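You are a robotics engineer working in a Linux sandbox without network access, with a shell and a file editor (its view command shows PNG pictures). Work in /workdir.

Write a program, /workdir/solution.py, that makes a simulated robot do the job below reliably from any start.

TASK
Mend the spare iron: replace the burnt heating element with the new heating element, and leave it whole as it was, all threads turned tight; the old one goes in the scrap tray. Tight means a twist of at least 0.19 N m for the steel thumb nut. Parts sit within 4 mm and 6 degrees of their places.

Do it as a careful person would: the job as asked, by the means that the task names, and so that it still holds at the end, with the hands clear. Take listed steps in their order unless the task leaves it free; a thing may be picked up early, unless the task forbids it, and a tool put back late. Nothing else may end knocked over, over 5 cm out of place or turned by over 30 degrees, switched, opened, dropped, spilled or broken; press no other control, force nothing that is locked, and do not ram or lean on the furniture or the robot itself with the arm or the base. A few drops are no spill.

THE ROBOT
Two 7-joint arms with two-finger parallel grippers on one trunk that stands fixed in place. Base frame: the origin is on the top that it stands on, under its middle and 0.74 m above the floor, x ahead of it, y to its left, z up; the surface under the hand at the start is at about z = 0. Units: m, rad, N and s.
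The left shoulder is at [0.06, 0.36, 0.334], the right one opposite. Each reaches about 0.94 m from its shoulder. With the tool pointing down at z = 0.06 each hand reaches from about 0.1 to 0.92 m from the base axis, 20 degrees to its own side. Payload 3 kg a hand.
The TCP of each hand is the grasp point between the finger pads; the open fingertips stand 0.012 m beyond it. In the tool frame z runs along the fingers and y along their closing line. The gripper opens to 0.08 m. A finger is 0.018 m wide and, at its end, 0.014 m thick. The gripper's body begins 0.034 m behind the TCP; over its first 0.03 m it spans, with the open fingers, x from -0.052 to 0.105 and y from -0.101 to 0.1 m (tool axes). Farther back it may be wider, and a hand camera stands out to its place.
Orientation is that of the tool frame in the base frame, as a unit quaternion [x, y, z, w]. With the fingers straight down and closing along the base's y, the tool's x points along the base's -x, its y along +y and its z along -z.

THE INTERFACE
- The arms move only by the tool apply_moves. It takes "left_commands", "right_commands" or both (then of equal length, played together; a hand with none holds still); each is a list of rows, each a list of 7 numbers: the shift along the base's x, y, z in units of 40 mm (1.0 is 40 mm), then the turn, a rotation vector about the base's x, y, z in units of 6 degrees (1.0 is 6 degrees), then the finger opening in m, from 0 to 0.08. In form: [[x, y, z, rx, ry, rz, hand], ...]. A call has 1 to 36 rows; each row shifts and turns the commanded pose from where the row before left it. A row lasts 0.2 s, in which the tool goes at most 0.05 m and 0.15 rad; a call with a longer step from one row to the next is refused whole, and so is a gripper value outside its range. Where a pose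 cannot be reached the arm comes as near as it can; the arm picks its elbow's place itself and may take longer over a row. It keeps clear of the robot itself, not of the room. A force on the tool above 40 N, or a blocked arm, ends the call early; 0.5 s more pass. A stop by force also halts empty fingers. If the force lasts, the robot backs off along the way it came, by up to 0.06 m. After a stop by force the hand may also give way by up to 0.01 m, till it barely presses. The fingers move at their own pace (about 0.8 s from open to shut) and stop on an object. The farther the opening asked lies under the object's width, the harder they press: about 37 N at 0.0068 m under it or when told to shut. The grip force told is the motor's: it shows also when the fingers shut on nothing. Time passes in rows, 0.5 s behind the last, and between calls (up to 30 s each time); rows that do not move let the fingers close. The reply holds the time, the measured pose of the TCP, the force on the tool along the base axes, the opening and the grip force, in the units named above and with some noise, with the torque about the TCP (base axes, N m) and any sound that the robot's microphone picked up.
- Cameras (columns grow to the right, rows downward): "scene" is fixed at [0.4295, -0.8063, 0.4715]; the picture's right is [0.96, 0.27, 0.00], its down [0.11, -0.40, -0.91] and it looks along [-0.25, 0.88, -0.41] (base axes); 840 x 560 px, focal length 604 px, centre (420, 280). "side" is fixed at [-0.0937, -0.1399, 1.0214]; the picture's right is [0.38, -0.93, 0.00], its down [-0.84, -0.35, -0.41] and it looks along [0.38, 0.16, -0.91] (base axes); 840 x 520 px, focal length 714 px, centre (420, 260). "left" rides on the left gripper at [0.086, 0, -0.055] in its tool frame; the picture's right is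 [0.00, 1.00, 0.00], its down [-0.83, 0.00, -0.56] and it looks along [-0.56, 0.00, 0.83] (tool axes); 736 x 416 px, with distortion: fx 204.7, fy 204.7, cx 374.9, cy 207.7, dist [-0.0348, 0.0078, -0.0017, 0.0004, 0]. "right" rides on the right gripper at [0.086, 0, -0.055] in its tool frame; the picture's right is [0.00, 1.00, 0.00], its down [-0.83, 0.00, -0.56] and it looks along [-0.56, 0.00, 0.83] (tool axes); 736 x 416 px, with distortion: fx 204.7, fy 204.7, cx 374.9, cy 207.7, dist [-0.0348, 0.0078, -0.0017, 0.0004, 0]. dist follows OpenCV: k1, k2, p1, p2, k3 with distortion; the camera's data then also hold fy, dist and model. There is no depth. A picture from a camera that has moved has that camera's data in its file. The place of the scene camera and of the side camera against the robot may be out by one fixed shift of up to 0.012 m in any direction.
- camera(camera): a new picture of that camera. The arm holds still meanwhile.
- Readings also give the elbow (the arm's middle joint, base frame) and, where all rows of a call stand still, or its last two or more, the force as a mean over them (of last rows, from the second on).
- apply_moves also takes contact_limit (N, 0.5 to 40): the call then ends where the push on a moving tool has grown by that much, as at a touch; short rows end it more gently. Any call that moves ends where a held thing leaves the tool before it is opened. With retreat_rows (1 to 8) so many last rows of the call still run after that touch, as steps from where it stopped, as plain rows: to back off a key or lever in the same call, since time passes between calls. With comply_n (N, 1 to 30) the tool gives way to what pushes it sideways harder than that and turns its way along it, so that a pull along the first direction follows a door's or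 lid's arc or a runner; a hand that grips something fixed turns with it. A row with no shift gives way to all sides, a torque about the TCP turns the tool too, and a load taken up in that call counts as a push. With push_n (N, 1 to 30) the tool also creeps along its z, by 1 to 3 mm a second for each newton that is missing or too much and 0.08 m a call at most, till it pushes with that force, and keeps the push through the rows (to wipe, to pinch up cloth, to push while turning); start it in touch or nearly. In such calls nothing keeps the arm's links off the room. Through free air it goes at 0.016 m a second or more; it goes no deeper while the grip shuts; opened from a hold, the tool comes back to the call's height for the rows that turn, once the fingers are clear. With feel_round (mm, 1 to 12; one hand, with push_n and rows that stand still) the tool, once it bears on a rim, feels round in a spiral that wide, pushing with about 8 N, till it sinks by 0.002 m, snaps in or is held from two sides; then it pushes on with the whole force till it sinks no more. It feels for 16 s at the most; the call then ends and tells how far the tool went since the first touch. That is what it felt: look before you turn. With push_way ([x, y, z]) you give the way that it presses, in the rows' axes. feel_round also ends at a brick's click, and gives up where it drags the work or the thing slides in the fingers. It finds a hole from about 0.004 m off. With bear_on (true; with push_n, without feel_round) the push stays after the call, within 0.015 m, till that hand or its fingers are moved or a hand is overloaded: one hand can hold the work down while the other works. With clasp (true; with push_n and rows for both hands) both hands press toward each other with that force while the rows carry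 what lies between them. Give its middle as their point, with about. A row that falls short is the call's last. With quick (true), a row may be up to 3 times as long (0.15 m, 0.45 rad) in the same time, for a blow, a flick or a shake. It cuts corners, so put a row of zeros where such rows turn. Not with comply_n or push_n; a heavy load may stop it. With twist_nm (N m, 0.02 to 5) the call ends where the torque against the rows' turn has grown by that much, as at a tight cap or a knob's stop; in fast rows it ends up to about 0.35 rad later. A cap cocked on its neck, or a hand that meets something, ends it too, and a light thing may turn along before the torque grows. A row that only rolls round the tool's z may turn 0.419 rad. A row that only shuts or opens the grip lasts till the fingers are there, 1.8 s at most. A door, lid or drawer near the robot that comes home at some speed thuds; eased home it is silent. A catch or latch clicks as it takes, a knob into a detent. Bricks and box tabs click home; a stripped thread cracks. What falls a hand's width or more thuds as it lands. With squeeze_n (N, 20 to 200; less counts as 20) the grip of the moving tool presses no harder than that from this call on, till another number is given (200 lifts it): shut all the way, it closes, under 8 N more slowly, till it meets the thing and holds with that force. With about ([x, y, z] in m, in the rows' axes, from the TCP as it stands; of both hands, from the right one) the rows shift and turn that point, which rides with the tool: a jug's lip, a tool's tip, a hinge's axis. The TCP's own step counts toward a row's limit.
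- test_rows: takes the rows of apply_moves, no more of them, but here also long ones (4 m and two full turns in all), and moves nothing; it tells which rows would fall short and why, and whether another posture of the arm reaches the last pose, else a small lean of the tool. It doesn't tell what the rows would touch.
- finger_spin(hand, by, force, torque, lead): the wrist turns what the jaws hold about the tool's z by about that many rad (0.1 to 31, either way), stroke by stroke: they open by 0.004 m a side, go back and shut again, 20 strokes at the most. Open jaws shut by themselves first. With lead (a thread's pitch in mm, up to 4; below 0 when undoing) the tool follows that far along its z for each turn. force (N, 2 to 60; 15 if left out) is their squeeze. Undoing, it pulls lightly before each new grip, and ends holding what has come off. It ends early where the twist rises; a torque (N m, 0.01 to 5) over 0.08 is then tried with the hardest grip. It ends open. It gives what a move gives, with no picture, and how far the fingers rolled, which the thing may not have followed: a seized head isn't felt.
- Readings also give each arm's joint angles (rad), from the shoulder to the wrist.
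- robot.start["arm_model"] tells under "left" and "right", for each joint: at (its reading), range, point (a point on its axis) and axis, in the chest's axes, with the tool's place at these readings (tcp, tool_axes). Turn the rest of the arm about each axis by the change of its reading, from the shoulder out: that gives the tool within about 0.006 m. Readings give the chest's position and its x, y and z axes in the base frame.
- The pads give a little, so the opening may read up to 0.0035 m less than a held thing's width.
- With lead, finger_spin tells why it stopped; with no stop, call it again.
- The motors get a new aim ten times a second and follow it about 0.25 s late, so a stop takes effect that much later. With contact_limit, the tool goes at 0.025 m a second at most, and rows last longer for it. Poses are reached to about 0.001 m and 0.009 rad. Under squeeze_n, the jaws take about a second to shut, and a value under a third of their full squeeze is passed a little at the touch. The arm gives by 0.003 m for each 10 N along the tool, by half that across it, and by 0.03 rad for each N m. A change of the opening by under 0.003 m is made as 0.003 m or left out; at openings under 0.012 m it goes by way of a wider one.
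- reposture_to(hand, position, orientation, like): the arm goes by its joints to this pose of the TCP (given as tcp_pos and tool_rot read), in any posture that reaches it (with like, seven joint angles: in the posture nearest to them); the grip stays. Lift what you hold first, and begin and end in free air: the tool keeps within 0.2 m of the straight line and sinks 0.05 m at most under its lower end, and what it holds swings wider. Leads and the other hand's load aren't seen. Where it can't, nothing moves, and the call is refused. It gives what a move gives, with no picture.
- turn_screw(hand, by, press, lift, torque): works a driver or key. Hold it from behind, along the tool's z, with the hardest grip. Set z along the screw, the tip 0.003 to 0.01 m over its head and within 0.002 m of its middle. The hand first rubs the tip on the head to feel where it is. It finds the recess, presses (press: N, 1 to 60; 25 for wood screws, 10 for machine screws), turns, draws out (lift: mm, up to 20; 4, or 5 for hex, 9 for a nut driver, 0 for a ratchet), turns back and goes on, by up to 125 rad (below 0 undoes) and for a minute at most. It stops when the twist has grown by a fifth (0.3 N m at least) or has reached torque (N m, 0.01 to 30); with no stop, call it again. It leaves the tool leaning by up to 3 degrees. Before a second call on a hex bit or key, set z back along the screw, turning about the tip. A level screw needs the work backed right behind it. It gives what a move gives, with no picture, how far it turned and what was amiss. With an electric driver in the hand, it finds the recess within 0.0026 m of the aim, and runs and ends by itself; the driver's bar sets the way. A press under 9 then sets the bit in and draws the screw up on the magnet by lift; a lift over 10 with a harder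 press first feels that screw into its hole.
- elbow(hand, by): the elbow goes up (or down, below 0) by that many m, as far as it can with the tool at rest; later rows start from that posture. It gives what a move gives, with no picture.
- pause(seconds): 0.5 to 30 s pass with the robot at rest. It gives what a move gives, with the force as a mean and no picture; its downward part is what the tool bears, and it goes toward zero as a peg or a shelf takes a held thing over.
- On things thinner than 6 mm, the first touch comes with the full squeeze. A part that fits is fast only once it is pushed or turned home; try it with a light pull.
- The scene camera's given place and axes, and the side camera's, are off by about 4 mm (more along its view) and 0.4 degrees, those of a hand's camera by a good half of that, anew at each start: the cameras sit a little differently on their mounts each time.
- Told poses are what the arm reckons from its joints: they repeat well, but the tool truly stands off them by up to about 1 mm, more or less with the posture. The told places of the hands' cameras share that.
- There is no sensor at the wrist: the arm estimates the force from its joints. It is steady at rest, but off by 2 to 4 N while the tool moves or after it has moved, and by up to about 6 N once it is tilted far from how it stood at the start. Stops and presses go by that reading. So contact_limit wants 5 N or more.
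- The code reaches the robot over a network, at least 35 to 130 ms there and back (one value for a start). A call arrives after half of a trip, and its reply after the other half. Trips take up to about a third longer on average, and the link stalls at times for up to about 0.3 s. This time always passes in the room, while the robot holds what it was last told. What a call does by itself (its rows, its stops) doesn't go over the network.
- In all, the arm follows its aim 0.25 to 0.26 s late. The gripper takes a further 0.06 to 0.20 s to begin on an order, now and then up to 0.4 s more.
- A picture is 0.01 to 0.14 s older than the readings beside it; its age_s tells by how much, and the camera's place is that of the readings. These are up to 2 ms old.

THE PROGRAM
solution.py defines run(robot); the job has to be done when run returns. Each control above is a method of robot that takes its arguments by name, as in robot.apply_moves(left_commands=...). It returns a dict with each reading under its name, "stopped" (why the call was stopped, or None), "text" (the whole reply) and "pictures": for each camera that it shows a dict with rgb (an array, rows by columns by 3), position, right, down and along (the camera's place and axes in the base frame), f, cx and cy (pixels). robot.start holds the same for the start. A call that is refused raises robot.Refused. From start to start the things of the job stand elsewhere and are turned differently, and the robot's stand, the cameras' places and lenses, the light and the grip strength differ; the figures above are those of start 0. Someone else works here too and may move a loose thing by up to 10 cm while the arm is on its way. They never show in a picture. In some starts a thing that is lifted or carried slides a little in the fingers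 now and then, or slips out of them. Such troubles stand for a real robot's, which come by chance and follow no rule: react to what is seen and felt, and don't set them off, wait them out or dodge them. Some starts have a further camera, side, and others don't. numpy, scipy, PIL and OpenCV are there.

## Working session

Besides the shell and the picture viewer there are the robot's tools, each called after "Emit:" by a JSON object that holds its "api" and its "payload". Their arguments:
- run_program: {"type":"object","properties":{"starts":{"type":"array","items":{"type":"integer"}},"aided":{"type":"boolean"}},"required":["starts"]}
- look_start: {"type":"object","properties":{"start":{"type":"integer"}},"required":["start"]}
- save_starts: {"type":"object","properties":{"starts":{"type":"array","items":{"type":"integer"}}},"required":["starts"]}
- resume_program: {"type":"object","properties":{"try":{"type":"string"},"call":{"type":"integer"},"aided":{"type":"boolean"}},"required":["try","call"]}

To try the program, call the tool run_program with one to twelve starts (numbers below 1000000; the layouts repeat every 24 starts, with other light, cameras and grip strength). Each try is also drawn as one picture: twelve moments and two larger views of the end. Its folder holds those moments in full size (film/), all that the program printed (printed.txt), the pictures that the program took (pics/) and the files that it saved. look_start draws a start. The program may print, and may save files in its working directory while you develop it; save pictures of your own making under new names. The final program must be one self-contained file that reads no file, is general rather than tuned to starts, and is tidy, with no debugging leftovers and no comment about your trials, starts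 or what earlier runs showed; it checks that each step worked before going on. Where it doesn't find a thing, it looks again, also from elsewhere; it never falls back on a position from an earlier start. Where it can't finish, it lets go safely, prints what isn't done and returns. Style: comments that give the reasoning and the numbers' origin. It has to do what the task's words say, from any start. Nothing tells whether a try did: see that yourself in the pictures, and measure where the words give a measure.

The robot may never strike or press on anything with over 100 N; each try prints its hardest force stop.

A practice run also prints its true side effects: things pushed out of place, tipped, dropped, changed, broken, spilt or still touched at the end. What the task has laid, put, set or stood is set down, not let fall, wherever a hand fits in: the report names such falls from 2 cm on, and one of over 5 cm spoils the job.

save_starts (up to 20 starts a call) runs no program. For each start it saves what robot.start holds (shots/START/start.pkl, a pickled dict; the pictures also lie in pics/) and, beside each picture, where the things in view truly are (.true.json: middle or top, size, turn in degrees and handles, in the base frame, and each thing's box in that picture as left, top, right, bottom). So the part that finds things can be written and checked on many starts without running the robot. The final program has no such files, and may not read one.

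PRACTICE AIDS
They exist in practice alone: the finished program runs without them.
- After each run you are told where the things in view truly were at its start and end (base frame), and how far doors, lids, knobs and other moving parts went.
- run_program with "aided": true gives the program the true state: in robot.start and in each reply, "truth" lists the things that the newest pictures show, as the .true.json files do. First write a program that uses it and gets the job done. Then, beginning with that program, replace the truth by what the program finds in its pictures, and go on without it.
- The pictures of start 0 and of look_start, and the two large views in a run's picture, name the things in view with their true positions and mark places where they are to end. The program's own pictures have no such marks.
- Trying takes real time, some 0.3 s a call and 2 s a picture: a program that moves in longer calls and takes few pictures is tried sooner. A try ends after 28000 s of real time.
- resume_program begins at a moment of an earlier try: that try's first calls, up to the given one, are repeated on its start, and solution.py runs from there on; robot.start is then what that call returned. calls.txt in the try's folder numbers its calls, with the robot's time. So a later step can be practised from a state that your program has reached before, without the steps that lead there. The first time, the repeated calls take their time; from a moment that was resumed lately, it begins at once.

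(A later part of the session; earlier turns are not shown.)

```bash
cd /workdir; cat src/d_see.py src/e_arm.py
```

```text
# ---------------------------------------------------------------------------
# Seeing. A thing is found by laying its edges over the pictures: a coarse
# search over place and yaw, then a least-squares fit to the nearest edges.
# ---------------------------------------------------------------------------

# Slack of a thing that lies flat on something of known height.
FLAT = np.r_[0.05, 0.05, 0.0002, np.radians([0.1, 0.1, 20])]
# The stated error of a hand camera on its mount, with some room to spare.
MOUNT = np.r_[0.003, 0.003, 0.004, np.radians([0.5, 0.5, 0.5])]
# The colour whose fall marks each look, as weights of red, green, blue.
HUES = np.array([[0, 0, 0], [-1, -1, -1], [1, 1, 1], [3, -3, 0], [1.5, 1.5, -3]]) / 3
# Contrast is taken as a share of the brightness, so that it is the same in
# shade; BLACK is added to that, or the grain of dark things would count.
BLACK = 25
FAINT = 0.02      # contrast per pixel that just stands clear of the grain


class View:
    """A hand camera's picture. mount is that camera's error on its mount,
    shared by all its views; hand is the gripper, which hides part of it."""

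    def __init__(self, picture, mount, hand):
        self.told = np.eye(4)
        self.told[:3] = np.column_stack([picture[k] for k in ("right", "down", "along", "position")])
        self.mount, self.hand = mount, hand
        self.focal = np.array([picture["f"], picture.get("fy", picture["f"])])
        self.centre = np.array([picture["cx"], picture["cy"]])
        self.lens = picture.get("dist", np.zeros(5))
        self.colour = cv2.GaussianBlur(picture["rgb"].astype(np.float32), (0, 0), 0.6)
        self.size = np.array(self.colour.shape[1::-1])
        self.fields = {}

    @property
    def pose(self):
        return self.told @ pose_of(self.mount[:3], self.mount[3:])

    def from_tool(self):
        """The same view in the tool frame, for what the hand holds."""
        view = copy.copy(self)
        view.told, view.hand = inverse(self.hand.pose) @ self.told, Thing(self.hand.shape, np.eye(4))
        return view

    def project(self, points):
        """Pixels of points; what is out of view comes out negative."""
        x, y, z = np.moveaxis(carry(inverse(self.pose), points), -1, 0)
        x, y = x / np.maximum(z, 0.005), y / np.maximum(z, 0.005)
        k1, k2, p1, p2, k3 = self.lens
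        r2 = x * x + y * y
        grow = 1 + r2 * (k1 + r2 * (k2 + r2 * k3))
        bent = np.stack([x * grow + 2 * p1 * x * y + p2 * (r2 + 2 * x * x),
                         y * grow + 2 * p2 * x * y + p1 * (r2 + 2 * y * y)], axis=-1)
        pixels = bent * self.focal + self.centre
        inside = (z > 0.005) & (r2 < 6) & np.all((pixels > 3) & (pixels < self.size - 4), axis=-1)
        return np.where(inside[..., None], pixels, -1e3)

    def looks(self, thing):
        """What each point of a thing's edges looks like from here."""
        shape = thing.shape
        sight = carry(inverse(thing.pose), self.pose[:3, 3]) - shape.points
        front1, front2 = dot(sight, shape.n1) > 0, dot(sight, shape.n2) > 0
        return np.where(front1 != front2, shape.outline, np.where(front1, shape.crease, UNSEEN))

    def edges(self, thing, others=()):
        """The points of a thing's edges that can be seen: place, pixel,
        outward way in the picture, look, and length in pixels."""
        shape, eye, look = thing.shape, self.pose[:3, 3], self.looks(thing)
        pick = np.flatnonzero(look != UNSEEN)
        pick = pick[self.project(carry(thing.pose, shape.points[pick]))[:, 0] > 0]
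        for cover in (self.hand, thing, *others):
            pick = pick[~cover.hides(eye, carry(thing.pose, shape.points[pick]))]
        points = carry(thing.pose, shape.points[pick])
        pixels = self.project(points)
        along, out = (self.project(points + 1e-5 * way[pick] @ thing.pose[:3, :3].T) - pixels
                      for way in (shape.along, unit(shape.out)))
        normal = unit(along[:, ::-1] * [1, -1])
        normal *= np.where(dot(normal, out) < 0, -1, 1)[:, None]
        length = np.linalg.norm(along, axis=1) * 1e5 * shape.length[pick]
        return points, pixels, normal, look[pick], np.minimum(length, 4)

    def nearest_edges(self, pixels, normal, look, reach):
        """How far out the best edge within reach lies, and its strength."""
        steps = np.arange(-2 * reach - 2, 2 * reach + 3) / 2
        profile = 0
        for aside in (-1, 0, 1):
            grid = (pixels + aside * normal[:, ::-1] * [1, -1])[:, None] + steps[:, None] * normal[:, None]
            profile += cv2.remap(self.colour, grid.astype(np.float32), None, cv2.INTER_CUBIC,
                                 borderMode=cv2.BORDER_REPLICATE) / 3
        fall = profile[:, :-2] - profile[:, 2:]
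        strength = np.where((look == ANY)[:, None], np.sqrt(np.mean(fall ** 2, axis=2)),
                            dot(fall, HUES[look][:, None]))
        before, here, after = strength[:, :-2], strength[:, 1:-1], strength[:, 2:]
        peak = np.where((here >= before) & (here > after), here, 0).clip(0)
        peak /= profile[:, 2:-2].mean(axis=2) + BLACK
        # Of two edges, the nearer wins unless it is much the weaker.
        best = np.argmax(np.sqrt(peak) * np.exp(-0.7 * (steps[2:-2] / reach) ** 2), axis=1)
        a, b, c, peak = (v[np.arange(len(best)), best] for v in (before, here, after, peak))
        between = np.clip(0.5 * (a - c) / np.minimum(a - 2 * b + c, -1e-9), -0.5, 0.5)
        return steps[2:-2][best] + between / 2, peak

    def field(self, blur):
        """Edge directions at twice their angle, so that light-to-dark and
        dark-to-light agree and clutter cancels; blurred for a coarse search."""
        if blur not in self.fields:
            level = np.log(self.colour + BLACK)
            gx, gy = (cv2.Sobel(level, cv2.CV_32F, *d, scale=1 / 8) for d in ((1, 0), (0, 1)))
            field = np.dstack([np.mean(gx * gx - gy * gy, axis=2), np.mean(2 * gx * gy, axis=2)])
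            field /= np.mean(gx * gx + gy * gy, axis=2, keepdims=True) + FAINT ** 2
            self.fields[blur] = cv2.GaussianBlur(field, (0, 0), blur)
        return self.fields[blur]

    def agreement(self, thing, offsets, blur):
        """How well a thing's edges lie along those of the picture, for each
        of many shifts. Seventy points tell enough, and keep it quick."""
        shape = thing.shape
        pick = np.flatnonzero(self.looks(thing) != UNSEEN)
        pick = pick[~thing.hides(self.pose[:3, 3], carry(thing.pose, shape.points[pick]))]
        if not len(pick):
            return np.zeros(len(offsets))
        run = np.cumsum(shape.length[pick])
        pick = pick[np.searchsorted(run, (np.arange(70) + 0.5) / 70 * run[-1])]
        points = carry(thing.pose, shape.points[pick]) + offsets[:, None]
        pixels = self.project(points)
        x, y = np.moveaxis(self.project(points + 1e-4 * shape.along[pick] @ thing.pose[:3, :3].T) - pixels, -1, 0)
        field = cv2.remap(self.field(blur), pixels.astype(np.float32), None, cv2.INTER_NEAREST)
        return np.mean((field[..., 0] * (y * y - x * x) - field[..., 1] * 2 * x * y) / (x * x + y * y + 1e-12), axis=1)

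    def specks(self, middle, known):
        """Where small things lie on the bench within 0.3 m of a point, the plainest first.
        A nut is as grey as the bench, so the far bolder edges of known things are blanked out."""
        cell = 0.0015
        ticks = np.arange(-200, 200) * cell
        grid = np.dstack([*np.meshgrid(middle[0] + ticks, middle[1] + ticks), np.zeros((400, 400))])
        pixels = self.project(grid).astype(np.float32)
        colour = np.log(cv2.remap(self.colour, pixels, None, cv2.INTER_LINEAR) + BLACK)
        level, free = colour.mean(axis=2), pixels[::2, ::2, 0] > 0
        # The spare part board is not looked for, but its wood is yellower than the rest.
        yellow = colour[::2, ::2, 1] - colour[::2, ::2, 2]
        free &= yellow < np.median(yellow[free]) + 0.18
        for thing in (self.hand, *known):
            free[free] = ~thing.hides(self.pose[:3, 3], grid[::2, ::2][free])
        gx, gy = (cv2.Sobel(level, cv2.CV_32F, *d, scale=1 / 8) for d in ((1, 0), (0, 1)))
        weight = cv2.erode(np.kron(free, np.ones((2, 2))), np.ones((9, 9))) / (gx * gx + gy * gy + FAINT ** 2)
        edges = np.dstack([gx * gx + gy * gy, gx * gx - gy * gy, 2 * gx * gy]) * weight[..., None]
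        within, around = (cv2.GaussianBlur(edges, (0, 0), reach / cell) for reach in (0.009, 0.025))
        # Edges that run every way within a nut's radius, and few round about.
        # Nuts give 0.28 to 0.45, the corners of other things mostly under 0.2.
        score = within[..., 0] - np.hypot(within[..., 1], within[..., 2]) - around[..., 0]
        peak = (score == cv2.dilate(score, np.ones((15, 15)))) & (score > 0.2)
        return grid[peak][np.argsort(-score[peak])]


def fit(views, things, others=(), reaches=(6, 4, 3, 2, 2), mount=False):
    """Moves things, within their slack, onto the edges in the views, and
    sets their match. With mount, the camera's error is found as well."""
    slack = np.concatenate([t.slack for t in things] + [MOUNT])
    pivots = [t.middle if t.pivot is None else t.pivot for t in things]
    moved = np.concatenate([np.zeros(6 * len(things)), views[0].mount])
    free = slice(None) if mount else slice(-6)
    for reach in reaches:
        rows, offsets, weights, owners, lengths = [], [], [], [], []
        for view in views:
            camera = view.pose
            for k, thing in enumerate(things):
                rest = [t for t in (*things, *others) if t is not thing]
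                points, pixels, normal, look, length = view.edges(thing, rest)
                if not len(points):
                    continue
                offset, strength = view.nearest_edges(pixels, normal, look, reach)
                # Pixels outward for each metre that a point moves.
                pull = np.column_stack([dot(view.project(points + 1e-5 * way) - pixels, normal)
                                        for way in np.eye(3)]) * 1e5
                pull[np.abs(pull).max(axis=1) > 1e5] = 0
                row = np.zeros((len(points), len(slack)))
                row[:, 6 * k:6 * k + 6] = np.hstack([pull, np.cross(points - pivots[k], pull)])
                row[:, -6:-3] = -pull @ camera[:3, :3]
                row[:, -3:] = -np.cross(points - camera[:3, 3], pull) @ camera[:3, :3]
                rows.append(row[:, free])
                offsets.append(offset)
                weights.append(strength ** 4 / (strength ** 4 + FAINT ** 4))
                lengths.append(length)
                owners.append(np.full(len(points), k))
        if not rows:
            for thing in things:
                thing.seen = thing.match = 0.0
            return
        rows, offsets, weights, owners, lengths = map(
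            np.concatenate, (rows, offsets, weights, owners, lengths))
        miss = offsets
        for scale in (1.0, 0.5, 0.3, 0.25):
            # Edges that disagree with the rest lose their say. Eight pixels
            # of edge count as one measure that is good to a pixel.
            say = weights * lengths / 8 / (1 + (miss / (scale * reach)) ** 2) ** 2
            step = np.linalg.solve((rows.T * say) @ rows + np.diag(slack[free] ** -2.0),
                                   rows.T @ (say * offsets) - (moved / slack ** 2)[free])
            miss = offsets - rows @ step
        moved[free] += step
        if mount:
            views[0].mount[:] = moved[-6:]
        for k, thing in enumerate(things):
            thing.pose = nudged(thing.pose, step[6 * k:6 * k + 6], pivots[k])
            own = lengths * (owners == k)
            thing.seen = own.sum()
            thing.match = np.sum(own * weights * np.exp(-(miss / 1.2) ** 2)) / (own.sum() + 10)


def climb(views, thing, hops):
    """A fit may settle on the wrong edges, a few pixels from the right ones.
    So the two best fits are begun anew from ever shorter hops aside."""

    def fitted(pose):
        guess = Thing(thing.shape, pose, thing.slack, thing.pivot)
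        fit(views, [guess])
        return guess

    fits = [fitted(thing.pose)]
    for scale in (1, 1, 0.5, 0.25):
        fits += [fitted(pose_of(*np.split(scale * hop, 2)) @ best.pose) for best in fits[:2] for hop in hops]
        fits.sort(key=lambda guess: -guess.match)
    return fits[0]


def spun(thing, most=180):
    """Copies of a thing turned about the upright, so finely that its ends move by
    9 mm or 15 degrees at most from one to the next; the thing as it is comes first."""
    step = min(0.009 / thing.shape.radius, 0.26)
    count = int(np.radians(most) / step)
    return [Thing(thing.shape, nudged(thing.pose, np.r_[0, 0, 0, k * step * UP], thing.middle), thing.slack)
            for k in sorted(range(-count, count + 1), key=abs)]


def search(views, guesses, span, others=(), plane=np.eye(3)[:2], tries=5):
    """The best fit among the guesses (things), each tried at all places
    within span in a plane. The first guess is also fitted as it stands."""
    first = guesses[0]
    step = np.clip(min(span / 8, first.shape.radius / 6), 0.001, 0.007)
    steps = np.arange(-int(span / step), int(span / step) + 1) * step
    grid = np.stack(np.meshgrid(steps, steps), axis=-1).reshape(-1, 2)
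    offsets = grid[np.linalg.norm(grid, axis=1) <= span] @ plane
    scores = 0
    for view in views:
        blur = np.clip(0.6 * step * view.focal[0] / np.linalg.norm(first.middle - view.pose[:3, 3]), 1, 5)
        scores = scores + np.array([view.agreement(guess, offsets, round(2 * blur) / 2) for guess in guesses])
    best = np.unravel_index(np.argsort(-scores, axis=None)[:400], scores.shape)
    # Where a twin is known to lie, a fit would only find that.
    found, places = [], [carry(twin.pose, twin.shape.probes) for twin in others if twin.shape is first.shape]
    for guess, offset in [(first, np.zeros(3))] + [(guesses[g], offsets[o]) for g, o in zip(*best)]:
        thing = Thing(guess.shape, pose_of(offset) @ guess.pose, guess.slack, guess.pivot)
        place = carry(thing.pose, thing.shape.probes)
        if all(np.linalg.norm(place - other, axis=1).max() > 0.12 * thing.shape.radius + 0.002 for other in places):
            fit(views, [thing], others)
            found.append(thing)
            places.append(place)
            if len(found) > tries:
                break
    # A fit that is half out of view matches more easily, so it counts for less.
    return max(found, key=lambda thing: thing.match * thing.seen ** 0.3)
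# ---------------------------------------------------------------------------
# The arms.
# ---------------------------------------------------------------------------

DOWN = turn(y=180)           # fingers down, closing along y, camera toward the robot
# A wall shelf overhangs the bench, out of all the hand cameras' sight. These
# are its two lower front corners (x, z) with the robot standing at its nearest.
SHELF = ((0.223, 0.714), (0.243, 0.694))
# Left to itself the elbow rides high, into that shelf. So it is kept swung
# inward: most when the arm points ahead, less when it points across, where
# the camera mast is near. These are bearings of the wrist and their swings.
SWINGS = ((-65, -35, -10), (25, 33, 48))
HEADROOM = 0.085             # the forearm's radius of 0.06, and 0.025 to spare
WRIST_ROOM = 0.067           # the wrist's radius of 0.055, and 0.012 to spare
# The mast's foot and direction. Nearer than 0.08 m to it, the robot throws its
# elbow over to the other side, through the shelf; MAST_ROOM stays clear of that.
MAST, MAST_ROOM = (np.array([0, 0, 0.1]), unit(np.array([-0.1, 0, 0.45]))), 0.098
# The same holds nearer than this to the middle of the other arm's shoulder:
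# for the forearm's axis, and for the hub that stands 0.08 m inward from the wrist.
SHOULDER_ROOM = np.array([[0.252], [0.184]])
# Joint angles of either arm in such a posture, with the wrist straight ahead.
AHEAD = np.array([-1.5, -0.55, 1.5, 2.4, 0.75, 0.9, 0.0])


def roll_of(change):
    """The share of a change of pose that is a turn about z, in rad."""
    return np.arctan2(change[1, 0] - change[0, 1], change[0, 0] + change[1, 1])


def between(start, end, roll=0.0, stride=0.03):
    """Poses along a straight line, a row apart. Of the two ways round the
    tool's z, it takes the one nearer to roll."""
    change = inverse(start) @ end
    roll += (roll_of(change) - roll + np.pi) % (2 * np.pi) - np.pi
    lean = rotvec_of(change @ pose_of(rotvec=-roll * UP))
    way = end[:3, 3] - start[:3, 3]
    count = int(max(np.linalg.norm(way) / stride, (abs(roll) + np.linalg.norm(lean)) / 0.14)) + 1
    return [pose_of(k * way) @ start @ pose_of(rotvec=k * lean) @ pose_of(rotvec=k * roll * UP)
            for k in np.arange(1, count + 1) / count]


class Chain:
    """An arm's joints, to foresee which poses it can take. tall: the things
    on the bench that stand high enough for the wrist to meet them."""

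    def __init__(self, model, chest, tall):
        self.at, self.tall = np.array(model["at"]), tall
        self.low, self.high = np.array(model["range"]).T
        # A straighter shoulder, elbow or wrist leaves the arm's motion ill defined.
        self.high[1], self.low[[3, 5]] = -0.08, (0.5, 0.25)
        # The elbow can't be swung while one of these is within 0.2 rad of its end.
        self.low[[0, 2]] += 0.22
        self.high[[0, 2]] -= 0.22
        self.points, self.axes = np.array(model["point"]) + chest, unit(np.array(model["axis"]))
        self.skew = np.cross(np.eye(3), self.axes[:, None])
        self.tool = pose_of(np.add(model["tcp"], chest), rotvec_of(np.array(model["tool_axes"]).T))
        self.side = np.sign(self.points[1, 1])

    def place(self, angles):
        """The tool's pose, and each joint's point and axis."""
        change = (angles - self.at)[:, None, None]
        turns = np.tile(np.eye(4), (7, 1, 1))
        turns[:, :3, :3] += np.sin(change) * self.skew + (1 - np.cos(change)) * self.skew @ self.skew
        turns[:, :3, 3] = self.points - dot(turns[:, :3, :3], self.points[:, None])
        for k in range(1, 7):
            turns[k] = turns[k - 1] @ turns[k]
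        points = dot(turns[:, :3, :3], self.points[:, None]) + turns[:, :3, 3]
        return turns[6] @ self.tool, points, dot(turns[:, :3, :3], self.axes[:, None])

    def swing(self, points, extra=0.0):
        """How far the elbow is swung inward and how far it should be, in
        degrees, and the way in which it would have to go."""
        line, upper = unit(points[4] - points[1]), points[3] - points[1]
        inward = unit(np.array([line[1], -line[0], 0])) * self.side
        top = unit(UP - line[2] * line)
        wanted = np.interp(np.degrees(np.arctan2(line[1] * self.side, line[0])), *SWINGS) + extra
        way = np.cos(np.radians(wanted)) * inward - np.sin(np.radians(wanted)) * top
        return np.degrees(np.arctan2(upper @ inward, upper @ top)), wanted, way

    def posture(self, pose, angles=None, swung=True, extra=0.0):
        """The joint angles for a pose, or None: with the elbow swung as it should
        be (or extra degrees more), or else as the robot finds them, by the least
        change. Given the angles of a pose nearby, the wrist rolls on from them."""
        fresh = angles is None
        if fresh:
            angles = AHEAD.copy()
            x, y = (pose[:3, 3] - self.points[1])[:2]
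            angles[0] -= self.side * np.arctan2(y, x)
            angles[6] -= self.side * roll_of(inverse(self.place(angles)[0]) @ pose)
        for _ in range(25):
            tool, points, axes = self.place(angles)
            way = self.swing(points, extra)[2] * swung
            gap = np.append(pose_gap(tool, pose), way @ (points[1] - points[3]))
            if np.abs(gap).max() < 0.001:
                middle = (self.low[6] + self.high[6]) / 2
                return angles - np.eye(7)[6] * fresh * 2 * np.pi * round((angles[6] - middle) / (2 * np.pi))
            moves = np.cross(axes[:, None], [tool[:3, 3], points[3]] - points[:, None])
            rates = np.column_stack([moves[:, 0], axes, moves[:, 1] @ way * (np.arange(7) < 3)])
            step = rates @ np.linalg.solve(rates.T @ rates + 1e-5 * np.eye(7), gap)
            angles = angles + step * min(1, 0.5 / np.abs(step).max())
        return None

    def room(self, angles):
        """How much room is left to each joint's limits, and to the shelf, the
        mast, the other shoulder and the tall things."""
        _, points, axes = self.place(angles)
        forearm = points[4] + np.linspace(0, 0.31, 8)[:, None] * axes[4] * self.side
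        links = np.vstack([forearm, points[3] + np.linspace(-0.06, 0.06, 3)[:, None] * axes[3]])
        wrist = np.array([forearm[:2], points[4] - np.outer((0.0, 0.08), axes[5]) * self.side])
        shelf = min(np.hypot((x - links[:, 0]).clip(0), (z - links[:, 2]).clip(0)).min() for x, z in SHELF)
        mast = np.linalg.norm(np.cross(links - MAST[0], MAST[1]), axis=1).min()
        shoulder = np.linalg.norm(wrist - points[1] * [1, -1, 1], axis=2) - SHOULDER_ROOM
        tall = min([thing.distance(wrist).min() for thing in self.tall if thing.pose is not None], default=1)
        return np.r_[np.minimum(angles - self.low, self.high - angles),
                     shelf - HEADROOM, mast - MAST_ROOM, shoulder.min(), tall - WRIST_ROOM]

    def can_follow(self, path, spare):
        """Whether each joint keeps spare rad from its limits along a path, and
        the arm has room. A tight start may be left, but not kept."""
        angles, least = None, None
        for pose in path:
            angles = self.posture(pose, angles)
            if angles is None:
                return False
            room = self.room(angles) - np.repeat([spare, 0.004], (7, 4))
            least = np.minimum(room - 0.01, 0) if least is None else least
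            if np.any(room < least):
                return False
        return room.min() >= 0

    def leeway(self, angles):
        """The room, and how much farther the elbow may drift either way, in rad."""
        swing, wanted, _ = self.swing(self.place(angles)[1])
        return np.r_[self.room(angles), np.radians([swing - max(10, wanted - 20), wanted + 18 - swing])]

    def stretch(self, angles, path):
        """How many rows of a path pass before the leeway is used up."""
        least = np.minimum(self.leeway(angles) - 0.001, 0)
        for count, pose in enumerate(path):
            angles = self.posture(pose, angles, swung=False)
            if angles is None or np.any(self.leeway(angles) < least):
                return count
        return len(path)


@functools.lru_cache(maxsize=None)
def hand_shape(millimetres, in_view=False):
    return solid(*gripper(millimetres / 1000)[3 if in_view else 0:])


class Astray(Trouble):
    """A thing is not where it was thought to be, and has to be looked for."""

    def __init__(self, thing, sign):
        super().__init__(f"the {thing.name} {sign}")
        self.thing = thing


class Arm:
    """One arm with its camera. readings are shared: each reply tells of both."""

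    def __init__(self, robot, side, readings, tall):
        self.robot, self.side, self.readings = robot, side, readings
        self.chain = Chain(robot.start["arm_model"][side], np.array(robot.start["chest position"]), tall)
        self.mount, self.calibrated = np.zeros(6), False
        self.opening = 0.08
        # The part in the fingers, the same as a thing in the tool frame, and its grip.
        self.part = self.load = self.grip = None

    def read(self, name):
        return self.readings[f"{self.side}_{name}"]

    @property
    def pose(self):
        return pose_of(self.read("tcp_pos"), Rotation.from_quat(self.read("tool_rot")).as_rotvec())

    @property
    def angles(self):
        return np.array(self.read("joint angles"))

    @property
    def hold(self):
        """The grip as it was last seen to be."""
        return Grip(inverse(self.load.pose), self.grip.width)

    @property
    def flipped(self):
        """Whether the shoulder or the elbow has gone over to its other side."""
        return self.angles[1] > 0 or self.chain.swing(self.chain.place(self.angles)[1])[0] < 3

    def hand(self, pose, opening=None, in_view=False):
        opening = self.read("gripper_width") if opening is None else opening
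        return Thing(hand_shape(round(1000 * opening), in_view), pose)

    def call(self, control, **arguments):
        """Gives a control to the robot; tells why it stopped, if it did."""
        try:
            reply = getattr(self.robot, control)(**arguments)
        except self.robot.Refused as refusal:
            raise Trouble(f"the {self.side} arm refused to move: {refusal}") from None
        self.readings.update(reply)
        if self.part:
            self.part.pose = self.pose @ self.load.pose
            # The pads give by up to 3.5 mm; any narrower, and they are empty.
            if self.read("gripper_width") < self.grip.width - 0.005:
                raise Astray(self.forget(), "is not in the fingers")
        return reply["stopped"] or ""

    def view(self, picture=None):
        picture = picture or self.robot.camera(camera=self.side)["pictures"][self.side]
        return View(picture, self.mount, self.hand(self.pose, in_view=True))

    def forget(self):
        part, self.part, self.load, self.grip = self.part, None, None, None
        return part

    def play(self, path, rest=2, **options):
        """Runs through the poses and lets the arm settle; tells why it stopped."""
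        units = np.repeat([0.04, np.radians(6)], 3)
        steps = [pose_gap(a, b) / units for a, b in zip([self.pose] + path, path)] + [np.zeros(6)] * rest
        rows = [step.tolist() + [self.opening] for step in steps]
        return self.call("apply_moves", **{f"{self.side}_commands": rows}, **options)

    def reposture(self, angles):
        pose = self.chain.place(angles)[0]
        stopped = self.call("reposture_to", hand=self.side, position=pose[:3, 3].tolist(),
                            orientation=Rotation.from_matrix(pose[:3, :3]).as_quat().tolist(), like=angles.tolist())
        if stopped:
            raise Trouble(f"the {self.side} arm could not change its posture: {stopped}")

    def set_elbow(self, path=()):
        """Swings the elbow so that it stays in bounds for as much of a path as can be."""
        pose, chain = self.pose, self.chain
        postures = (chain.posture(pose, self.angles, extra=extra) for extra in (0, -6, 6, -12, 12))
        angles = max((a for a in postures if a is not None), default=self.angles,
                     key=lambda a: (min(chain.room(a).min(), 0), chain.stretch(a, path)))
        now, then = chain.place(self.angles)[1], chain.place(angles)[1]
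        # Lowering a flipped elbow would only swing it farther out.
        if abs(chain.swing(now)[0] - chain.swing(then)[0]) > 3 and not self.flipped:
            self.call("elbow", hand=self.side, by=then[3, 2] - now[3, 2])

    def prepare(self, goal):
        """Sets the elbow for a straight move beforehand. The tool's true place
        changes a little with the posture, so that comes before the last look."""
        path = between(self.pose, goal, stride=0.015)
        if self.chain.stretch(self.angles, path) < len(path):
            self.set_elbow(path)

    def follow(self, path, **touch):
        """Goes along a path, halting wherever the elbow has to be set. With a
        contact_limit it may end at a touch, and tells whether it did."""
        while path:
            count = self.chain.stretch(self.angles, path[:24])
            if count < min(len(path), 5):
                self.set_elbow(path[:24])
                count = max(self.chain.stretch(self.angles, path[:24]), 2)
            # Over a long way the elbow's drift is hard to foresee, so it is read anew in between.
            count = count if touch else min(count, 12)
            piece, path = path[:count], path[count:]
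            stopped = self.play(piece, rest=0 if path else 2, **touch)
            if stopped and touch:
                return True
            if stopped or np.abs(pose_gap(self.pose, piece[-1]) / np.repeat([0.008, 0.06], 3)).max() > 1:
                raise Trouble(f"the {self.side} hand did not get to {piece[-1][:3, 3].round(3)} {stopped}")
        return False

    def move(self, goal, stride=0.03):
        self.follow(between(self.pose, goal, stride=stride))

    def feel(self, goal, stride=0.005, limit=6):
        """A slow straight move that ends at a touch; tells whether it did.
        The force estimate is off by up to 4 N in motion, hence 6 N."""
        return self.follow(between(self.pose, goal, stride=stride), contact_limit=limit)

    def sweep(self, way):
        """How far the wrist can roll that way, in rad. It stays 0.2 short of what
        limits it, as the robot does. More than 2 would swing the elbow too far."""
        path = [self.pose @ pose_of(rotvec=0.1 * k * way * UP) for k in range(1, 23)]
        return 0.1 * max(self.chain.stretch(self.angles, path) - 2, 0)

    def jaws(self, opening):
        self.opening = opening
        self.play([], rest=4, squeeze_n=200)
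```

```bash
cd /workdir; cat src/f_bench.py; cat dev/build.sh; cat dev/dry6.py
```

```text
# ---------------------------------------------------------------------------
# The bench: what stands where, and ways for the hand between those things.
# ---------------------------------------------------------------------------

# The workplace round the repair mat, in the base's axes: the bench's ends,
# the wall behind it, and the laundry tub and cloth dish at its right end.
BENCH_X, BENCH_Y = (-0.39, 0.41), (-0.6, 0.6)
ROOM = solid(box((0.41, 0.5), (-0.8, 0.8), (0.0, 0.5)),
             box((0.01, 0.3), (-0.595, -0.395), (0.0, 0.085)),
             box((0.03, 0.28), (-0.58, -0.41), (0.0, 0.145)),
             box((-0.15, 0.02), (-0.62, -0.42), (0.0, 0.06)))
# The feet and shoulders of the robot's arms, and its camera mast, in the base frame.
FEET = solid(*(drum(0.06, y, zs, radius) for y in (-0.36, 0.36)
               for zs, radius in (((0.0, 0.25), 0.088), ((0.25, 0.42), 0.135))),
             box((-0.11, 0.085), (-0.05, 0.05), (0.0, 0.1)), np.vstack([ring(0, 0, 0.1, 0.03), ring(-0.1, 0, 0.55, 0.03)]))


def clearance(thing, obstacles, enough=0.04):
    """How near a thing comes to any of the obstacles, up to enough."""
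    probes, middle = carry(thing.pose, thing.shape.probes), thing.middle
    for other in obstacles:
        if other.distance(middle) < thing.shape.radius + enough:
            enough = min(enough, other.distance(probes).min())
            if other.shape.radius < 0.3:     # a stud or a corner can pass between the probes of the hand
                enough = min(enough, thing.distance(carry(other.pose, other.shape.probes)).min())
    return enough


def route(arm, start, goal, obstacles, opening=None, load=None):
    """A path from start to goal: up, across and down, in a bow if need be; or None."""

    def room(pose):
        moving = [arm.hand(pose, opening)] + ([Thing(load.shape, pose @ load.pose)] if load else [])
        return min(min(clearance(thing, obstacles, 0.015), thing.bottom) for thing in moving)

    ends = [arm.chain.posture(pose) for pose in (start, goal)]
    if ends[0] is None or not arm.chain.can_follow([goal], 0.02):
        return None
    # The wrist's joint can't go all the way round, so it sets the way of the roll.
    roll = arm.chain.side * (ends[0][6] - ends[1][6])
    # Straight up and down, the hand is sure to a millimetre. Going across, it
    # cuts corners, so it gets 12 mm wherever there is that much.
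    least, wide = (min(room(start), enough) - 0.001 for enough in (0.003, 0.011))
    a, b = start[:3, 3], goal[:3, 3]
    side = unit(np.cross(UP, b - a))
    bows = (0.0, 0.06, -0.06, 0.12, -0.12) if np.linalg.norm((b - a)[:2]) > 0.1 else (0.0,)
    # Best at the height of the higher end or over it. A hand that is near its
    # joints' limits may have to stay lower, or to rise turning or reaching out.
    low, high = sorted((a[2], b[2]))
    heights = sorted({high, *(max(low, z) for z in (0.1, 0.14, 0.18, 0.22, 0.26))},
                     key=lambda z: (z < high, abs(z - high)))
    turning = between(start, pose_of(a - b) @ goal, roll)
    outsets = [(start, 0.0)]
    if wide > 0.003:
        outward = unit((a - arm.chain.points[1]) * [1, 1, 0])
        outsets += [(turning[len(turning) // 2], roll / 2), (pose_of(0.06 * outward) @ start, 0.0)]
    # A hand that has come to stand close by the wall must be able to leave it again.
    margins = (0.012, np.clip(room(at_height(start, 0.26)) - 0.001, 0.002, 0.005))
    for (outset, rolled), margin, height in itertools.product(outsets, margins, heights):
        first, last = at_height(outset, height), at_height(goal, height)
        up, down = ([] if np.allclose(p, q) else between(p, q, r) for p, q, r in ((start, first, rolled), (last, goal, 0)))
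        if (min(room(first), room(last)) < margin or any(room(pose) < least for pose in down)
                or any(room(pose) < (least if outset is start else wide) for pose in up)):
            continue
        straight = between(first, last, roll - rolled, stride=0.025)
        share = np.arange(1, len(straight) + 1) / len(straight)
        for bow in bows:
            across = [pose_of(side * bow * np.sin(np.pi * k)) @ pose for k, pose in zip(share, straight)]
            # A row at rest keeps each corner sharp.
            path = up + up[-1:] + across + across[-1:] * bool(down) + down
            if all(room(pose) >= margin for pose in across) and arm.chain.can_follow([start] + path, 0.02):
                return path
    return None


def parking_spots(arm, origin):
    """The points of the bench's free left end that the left hand can work at."""
    spots = np.array([(x, y, 0) for x in np.arange(0.0, 0.4, 0.015) for y in np.arange(0.15, 0.6, 0.015)]) + origin
    # With the tool down, the arm works well this far from its shoulder.
    spots = spots[np.abs(np.linalg.norm(spots[:, :2] - (0.06, 0.36), axis=1) - 0.525) < 0.2]
    return spots[[arm.chain.can_follow([shift(x, y, 0.02) @ turn(z=-45) @ DOWN], 0.0) for x, y, _ in spots]]


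def room_at(points, obstacles, origin):
    """The room round each row of points. The bench's edge gets 20 mm more: what falls there is lost."""
    edge = origin[1] + BENCH_Y[1] - 0.02 - points[..., 1]
    return np.min([edge] + [other.distance(points) for other in obstacles], axis=(0, 2))


def allot_parking(parts, spots, obstacles, taken, origin):
    """Gives each part one of the spots, clear of the room that is taken by
    the hand later on. The biggest part chooses first."""
    for part in parts:
        best, grip = (-1.0, None), part.grips[0]
        hand = hand_shape(round(1000 * grip.opening))
        for yaw in part.parking_yaws:
            pose = turn(z=yaw) @ part.upright
            room = room_at(carry(pose, part.shape.probes[::2]) + spots[:, None], obstacles + taken, origin)
            good = np.argsort(-room)[:120]
            points = carry(pose @ grip.pose, hand.probes[::3]) + spots[good, None]
            room = np.minimum(room[good], np.min([other.distance(points).min(axis=1) for other in obstacles], axis=0))
            # Best near the iron, and not within 0.15 m of the wall, where the hand has little choice of grips.
            x, y, _ = (spots[good] - origin).T
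            worth = room.clip(None, 0.028) - 0.02 * np.hypot(x, y) - 0.15 * (x + 0.15 - BENCH_X[1]).clip(0)
            if worth.max() > best[0]:
                best = (worth.max(), pose_of(spots[good[worth.argmax()]]) @ pose, room[worth.argmax()])
        if best[2] < 0.005:
            raise Trouble(f"there is no room to lay the {part.name} aside")
        part.asides = [pose_of(-origin) @ best[1]]
        taken = taken + [Thing(solid(part.shape.probes), best[1]), Thing(hand, best[1] @ grip.pose)]


class Grip:
    """A tool pose in a part's own frame, and the part's width between the fingers.
    slant: how far the hand leans while the part is upright."""

    def __init__(self, pose, width):
        self.pose, self.width, self.opening = pose, width, min(width + 0.018, 0.08)
        self.slant = tilt_of(pose @ DOWN)


class Part(Thing):
    """A thing of the job. grips: the best first; makeshifts: grips that only
    serve to lay it better; seat: its pose in the iron; entry: how far over its
    seat it first meets the sole or the studs; tilts: the ways in which it can
    lie, as turns about its y; asides: poses in which it can be laid aside, in
    the frame of the bench."""

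    def __init__(self, name, shape, slack=FLAT, grips=(), makeshifts=(), seat=np.eye(4), entry=0.0,
                 tilts=(0,), parking_yaws=(0,)):
        super().__init__(shape, None, slack)
        self.name, self.grips, self.makeshifts = name, list(grips), list(makeshifts)
        self.seat, self.entry, self.tilts, self.parking_yaws = seat, entry, tilts, parking_yaws
        self.upright, self.asides = self.laid(pose_of(-shape.middle), UP), []

    def laid(self, pose, up, z=0.0):
        """The pose next to this one in which it lies at height z, with its direction up on top."""
        way = pose[:3, :3] @ up
        axis = unit(np.cross(way, UP) + 1e-9 * pose[:3, 1])
        pose = nudged(pose, np.r_[0, 0, 0, np.arccos(way[2].clip(-1, 1)) * axis], carry(pose, self.shape.middle))
        return shift(z=z - Thing(self.shape, pose).bottom) @ pose

    def lyings(self, z, slack, sight=UP):
        """For each way that it can lie at height z, guesses at all yaws. They
        are moved along a line of sight, so as to look the same from there."""
        for tilt in self.tilts:
            guess = Thing(self.shape, self.laid(self.pose, carry(turn(y=tilt), UP), z), slack)
            guess.pose = pose_of(sight * [1, 1, 0] * (guess.middle - self.middle)[2] / sight[2]) @ guess.pose
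            yield spun(guess, 0 if self.shape is NUT and tilt % 180 == 0 else 180)

    def tipped(self, grip, tilt):
        """Its pose on the bench in a grip, when the hand leans so as to give it that tilt."""
        axis = unit(np.cross(grip.pose[:3, 2], UP) + [0, 1e-9, 0])
        pose = DOWN @ inverse(grip.pose)
        return self.laid(pose_of(-carry(pose, self.shape.middle)) @ pose, carry(pose_of(rotvec=np.radians(tilt) * axis), UP))


def make_parts():
    # The fingers reach 14 mm beyond the TCP, so each grip takes the top 12 to
    # 24 mm of the part and stays clear of what lies under it.
    grips = [Grip(shift(z=0.1425) @ turn(z=yaw) @ DOWN, 0.0245) for yaw in (0, -90, 90, 180, -45, 45)]
    # A nut that has fallen may lie on both its rims, on its head's rim or upside
    # down. Near the bench the hand can lean by 30 degrees toward its camera and
    # by 50 away from it, so a slanting grip can tip it by a quarter turn.
    ways = list(itertools.product((20, 40, 62, 76, 110, 130, 152), np.arange(0, 360, 22.5), (0, 180)))
    # Out of a tight corner it is first fetched by a hand turned any way, or leaning and by its faces.
    ways += [(slant, 0, yaw + off) for slant in (0, 52, 90, 180) for off in (0, 20, -20, 45) for yaw in (0, 180, 90, -90)]
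    ways += [(90, side, yaw) for side in (22.5, -22.5, 45, -45) for yaw in (90, -90)]
    makeshifts = [Grip(shift(z=np.interp(slant, (62, 130), (0.1375, 0.13))) @ turn(z=side) @ turn(y=slant)
                       @ turn(z=yaw) @ DOWN @ shift(z=-0.007), 0.018)
                  for slant, side, yaw in sorted(ways, key=lambda way: way[0])]
    nuts = [Part(f"{end} nut", NUT, FLAT * [1, 1, 1, 1, 1, 1e-3], grips, makeshifts, shift(y=y), entry=0.015,
                 tilts=(0, 52, 90, 180), parking_yaws=range(-135, 46, 45)) for end, y in zip(("rear", "front"), STUDS)]
    grips = [Grip(shift(0, 0.009, 0.114) @ turn(z=yaw) @ DOWN, 0.030) for yaw in (-90, 90)]
    # Close by the wall or the leaflet, the hand leans along the bar to give the wrist room.
    makeshifts = [Grip(shift(0, 0.009, 0.114) @ turn(z=yaw) @ turn(y=lean) @ DOWN, 0.030)
                  for yaw in (-90, 90) for lean in (20, -20)]
    # A handle that has fallen lies on its feet's edges and its bar, and is taken by a post.
    makeshifts += [Grip(shift(0, y, 0.074) @ turn(y=side * slant) @ turn(z=yaw) @ DOWN @ shift(z=-0.004), 0.031)
                   for slant in (68, 72, 101) for side in (1, -1) for y in STUDS for yaw in (0, 180)]
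    handle = Part("handle", HANDLE, FLAT, grips, makeshifts, entry=0.089, tilts=(0, 101, -101),
                  parking_yaws=range(-30, 151, 30))
    # The studs stand higher than the hand's body and camera while it holds the
    # knob. Turned 35 degrees off their line, it lets both pass beside it.
    grips = [Grip(shift(0, 0.009, 0.068) @ turn(z=yaw) @ DOWN, 0.031) for yaw in (-55, -125, 55, 125)]
    # Leaning, the corners of the fingers dip 2.5 mm lower than their ends did.
    makeshifts = [Grip(shift(0, 0.009, 0.068 + 0.0025 * bool(lean)) @ turn(z=yaw) @ turn(y=lean) @ DOWN, 0.031)
                  for lean in (0, 20, -20, 35) for yaw in range(0, 360, 30)]
    cover = Part("cover", COVER, FLAT, grips, makeshifts, entry=0.092, parking_yaws=range(-75, 121, 15))
    # The block lies only 30 mm behind the rear stud. Taken near one end, with
    # the hand leaning out that way, it lets the stud pass beside the body.
    grips = [Grip(shift(side * 0.02, 0.0876, 0.046) @ turn(y=side * lean) @ turn(z=90 - 90 * side * way) @ DOWN, 0.0146)
             for way in (1, -1) for lean in (22, 32) for side in (1, -1)]
    # Where that hand has no room, the block can be taken across its middle or
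    # by its ends, or the tube by one leg; upright, or leaning along the pads.
    holds = [(shift(0, 0.0876, 0.044), 0.0146), (shift(0, 0.0876, 0.044) @ turn(z=90), 0.0684)]
    holds += [(shift(x, y, 0.0335) @ turn(z=90), 0.009) for y in (0.045, 0.012) for x in (-0.032, 0.032)]
    makeshifts = [Grip(shift(z=0.0025 * bool(lean)) @ hold @ turn(z=yaw) @ turn(y=lean) @ DOWN, width)
                  for hold, width in holds for lean in (0, 25, -20, 40) for yaw in (0, 180)]
    # An element may lie aslant, with one end on the spare part board.
    aslant = np.r_[0.05, 0.05, 0.004, np.radians([4, 4, 20])]
    elements = [Part(f"{age} element", ELEMENT, aslant, grips, makeshifts, entry=0.012) for age in ("burnt", "new")]
    for element in elements:
        # The spare lies to the right of the mat, where both hands reach.
        element.asides = [shift(x, y) @ turn(z=yaw) @ element.upright for yaw in (0, 30, -30, 60, -60, 90, -90)
                          for y in (-0.255, -0.2, -0.3) for x in (0.06, 0.1, 0.02, 0.14)]
    return nuts, handle, cover, *elements


# dev/build.sh final | dev [extra.py]
cd /workdir
cat src/[a-z]_*.py > solution.py
if [ "$1" = dev ]; then cat dev/wrap.py $2 >> solution.py; fi
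python3 -m py_compile solution.py && wc -l solution.py
# dry test: the new element or the tray moved by someone
from dry5 import *
for i in range(int(sys.argv[1]),int(sys.argv[2])):
    R,j,aside,q=setup(i);new0,tray0=j.new.pose,j.tray.pose
    for kind,n in (('new',0),('new',1),('tray',0),('tray',1)):
        rng=np.random.default_rng([i,n,kind=='new']);R.q.update(q);j.tray.pose=tray0;j.new.pose=new0
        for a in (j.left,j.right): a.forget();a.readings.update(R.upd(a.side))
        j.arm=j.left
        for p in aside:p.pose=j.bench.pose@p.asides[0]
        j.burnt.pose=j.tray.pose@shift(z=.004)@j.burnt.upright if kind=='new' else j.sole.pose
        t=j.new if kind=='new' else j.tray;home=t.pose
        for _ in range(200):
            a=rng.uniform(0,2*np.pi);d=rng.uniform(.04,.1);t.pose=shift(d*np.cos(a),d*np.sin(a))@home
            if clearance(t,j.things(t))>.005:break
        else: continue
        goals=[(j.sole,j.new.seat)] if kind=='new' else [(j.tray, turn(z=yaw) @ shift(x, y, LEVELS[1]) @ j.burnt.upright) for yaw in (0, 180) for x in (0, -0.012, 0.012) for y in (0, -0.012, 0.012)]
        p=t.middle.round(3);t0=time.time();j.out.clear()
        try: j.bring(j.new if kind=='new' else j.burnt,goals,.004);res='ok'
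        except Trouble as e: res='FAIL '+str(e)[-50:]
        print(i,kind,n,p[:2],(p-j.bench.pose[:3,3])[:2].round(2),round(yaw_of(home)),' '.join(j.out),res,f'cpu {time.time()-t0:.0f}',flush=True)
```

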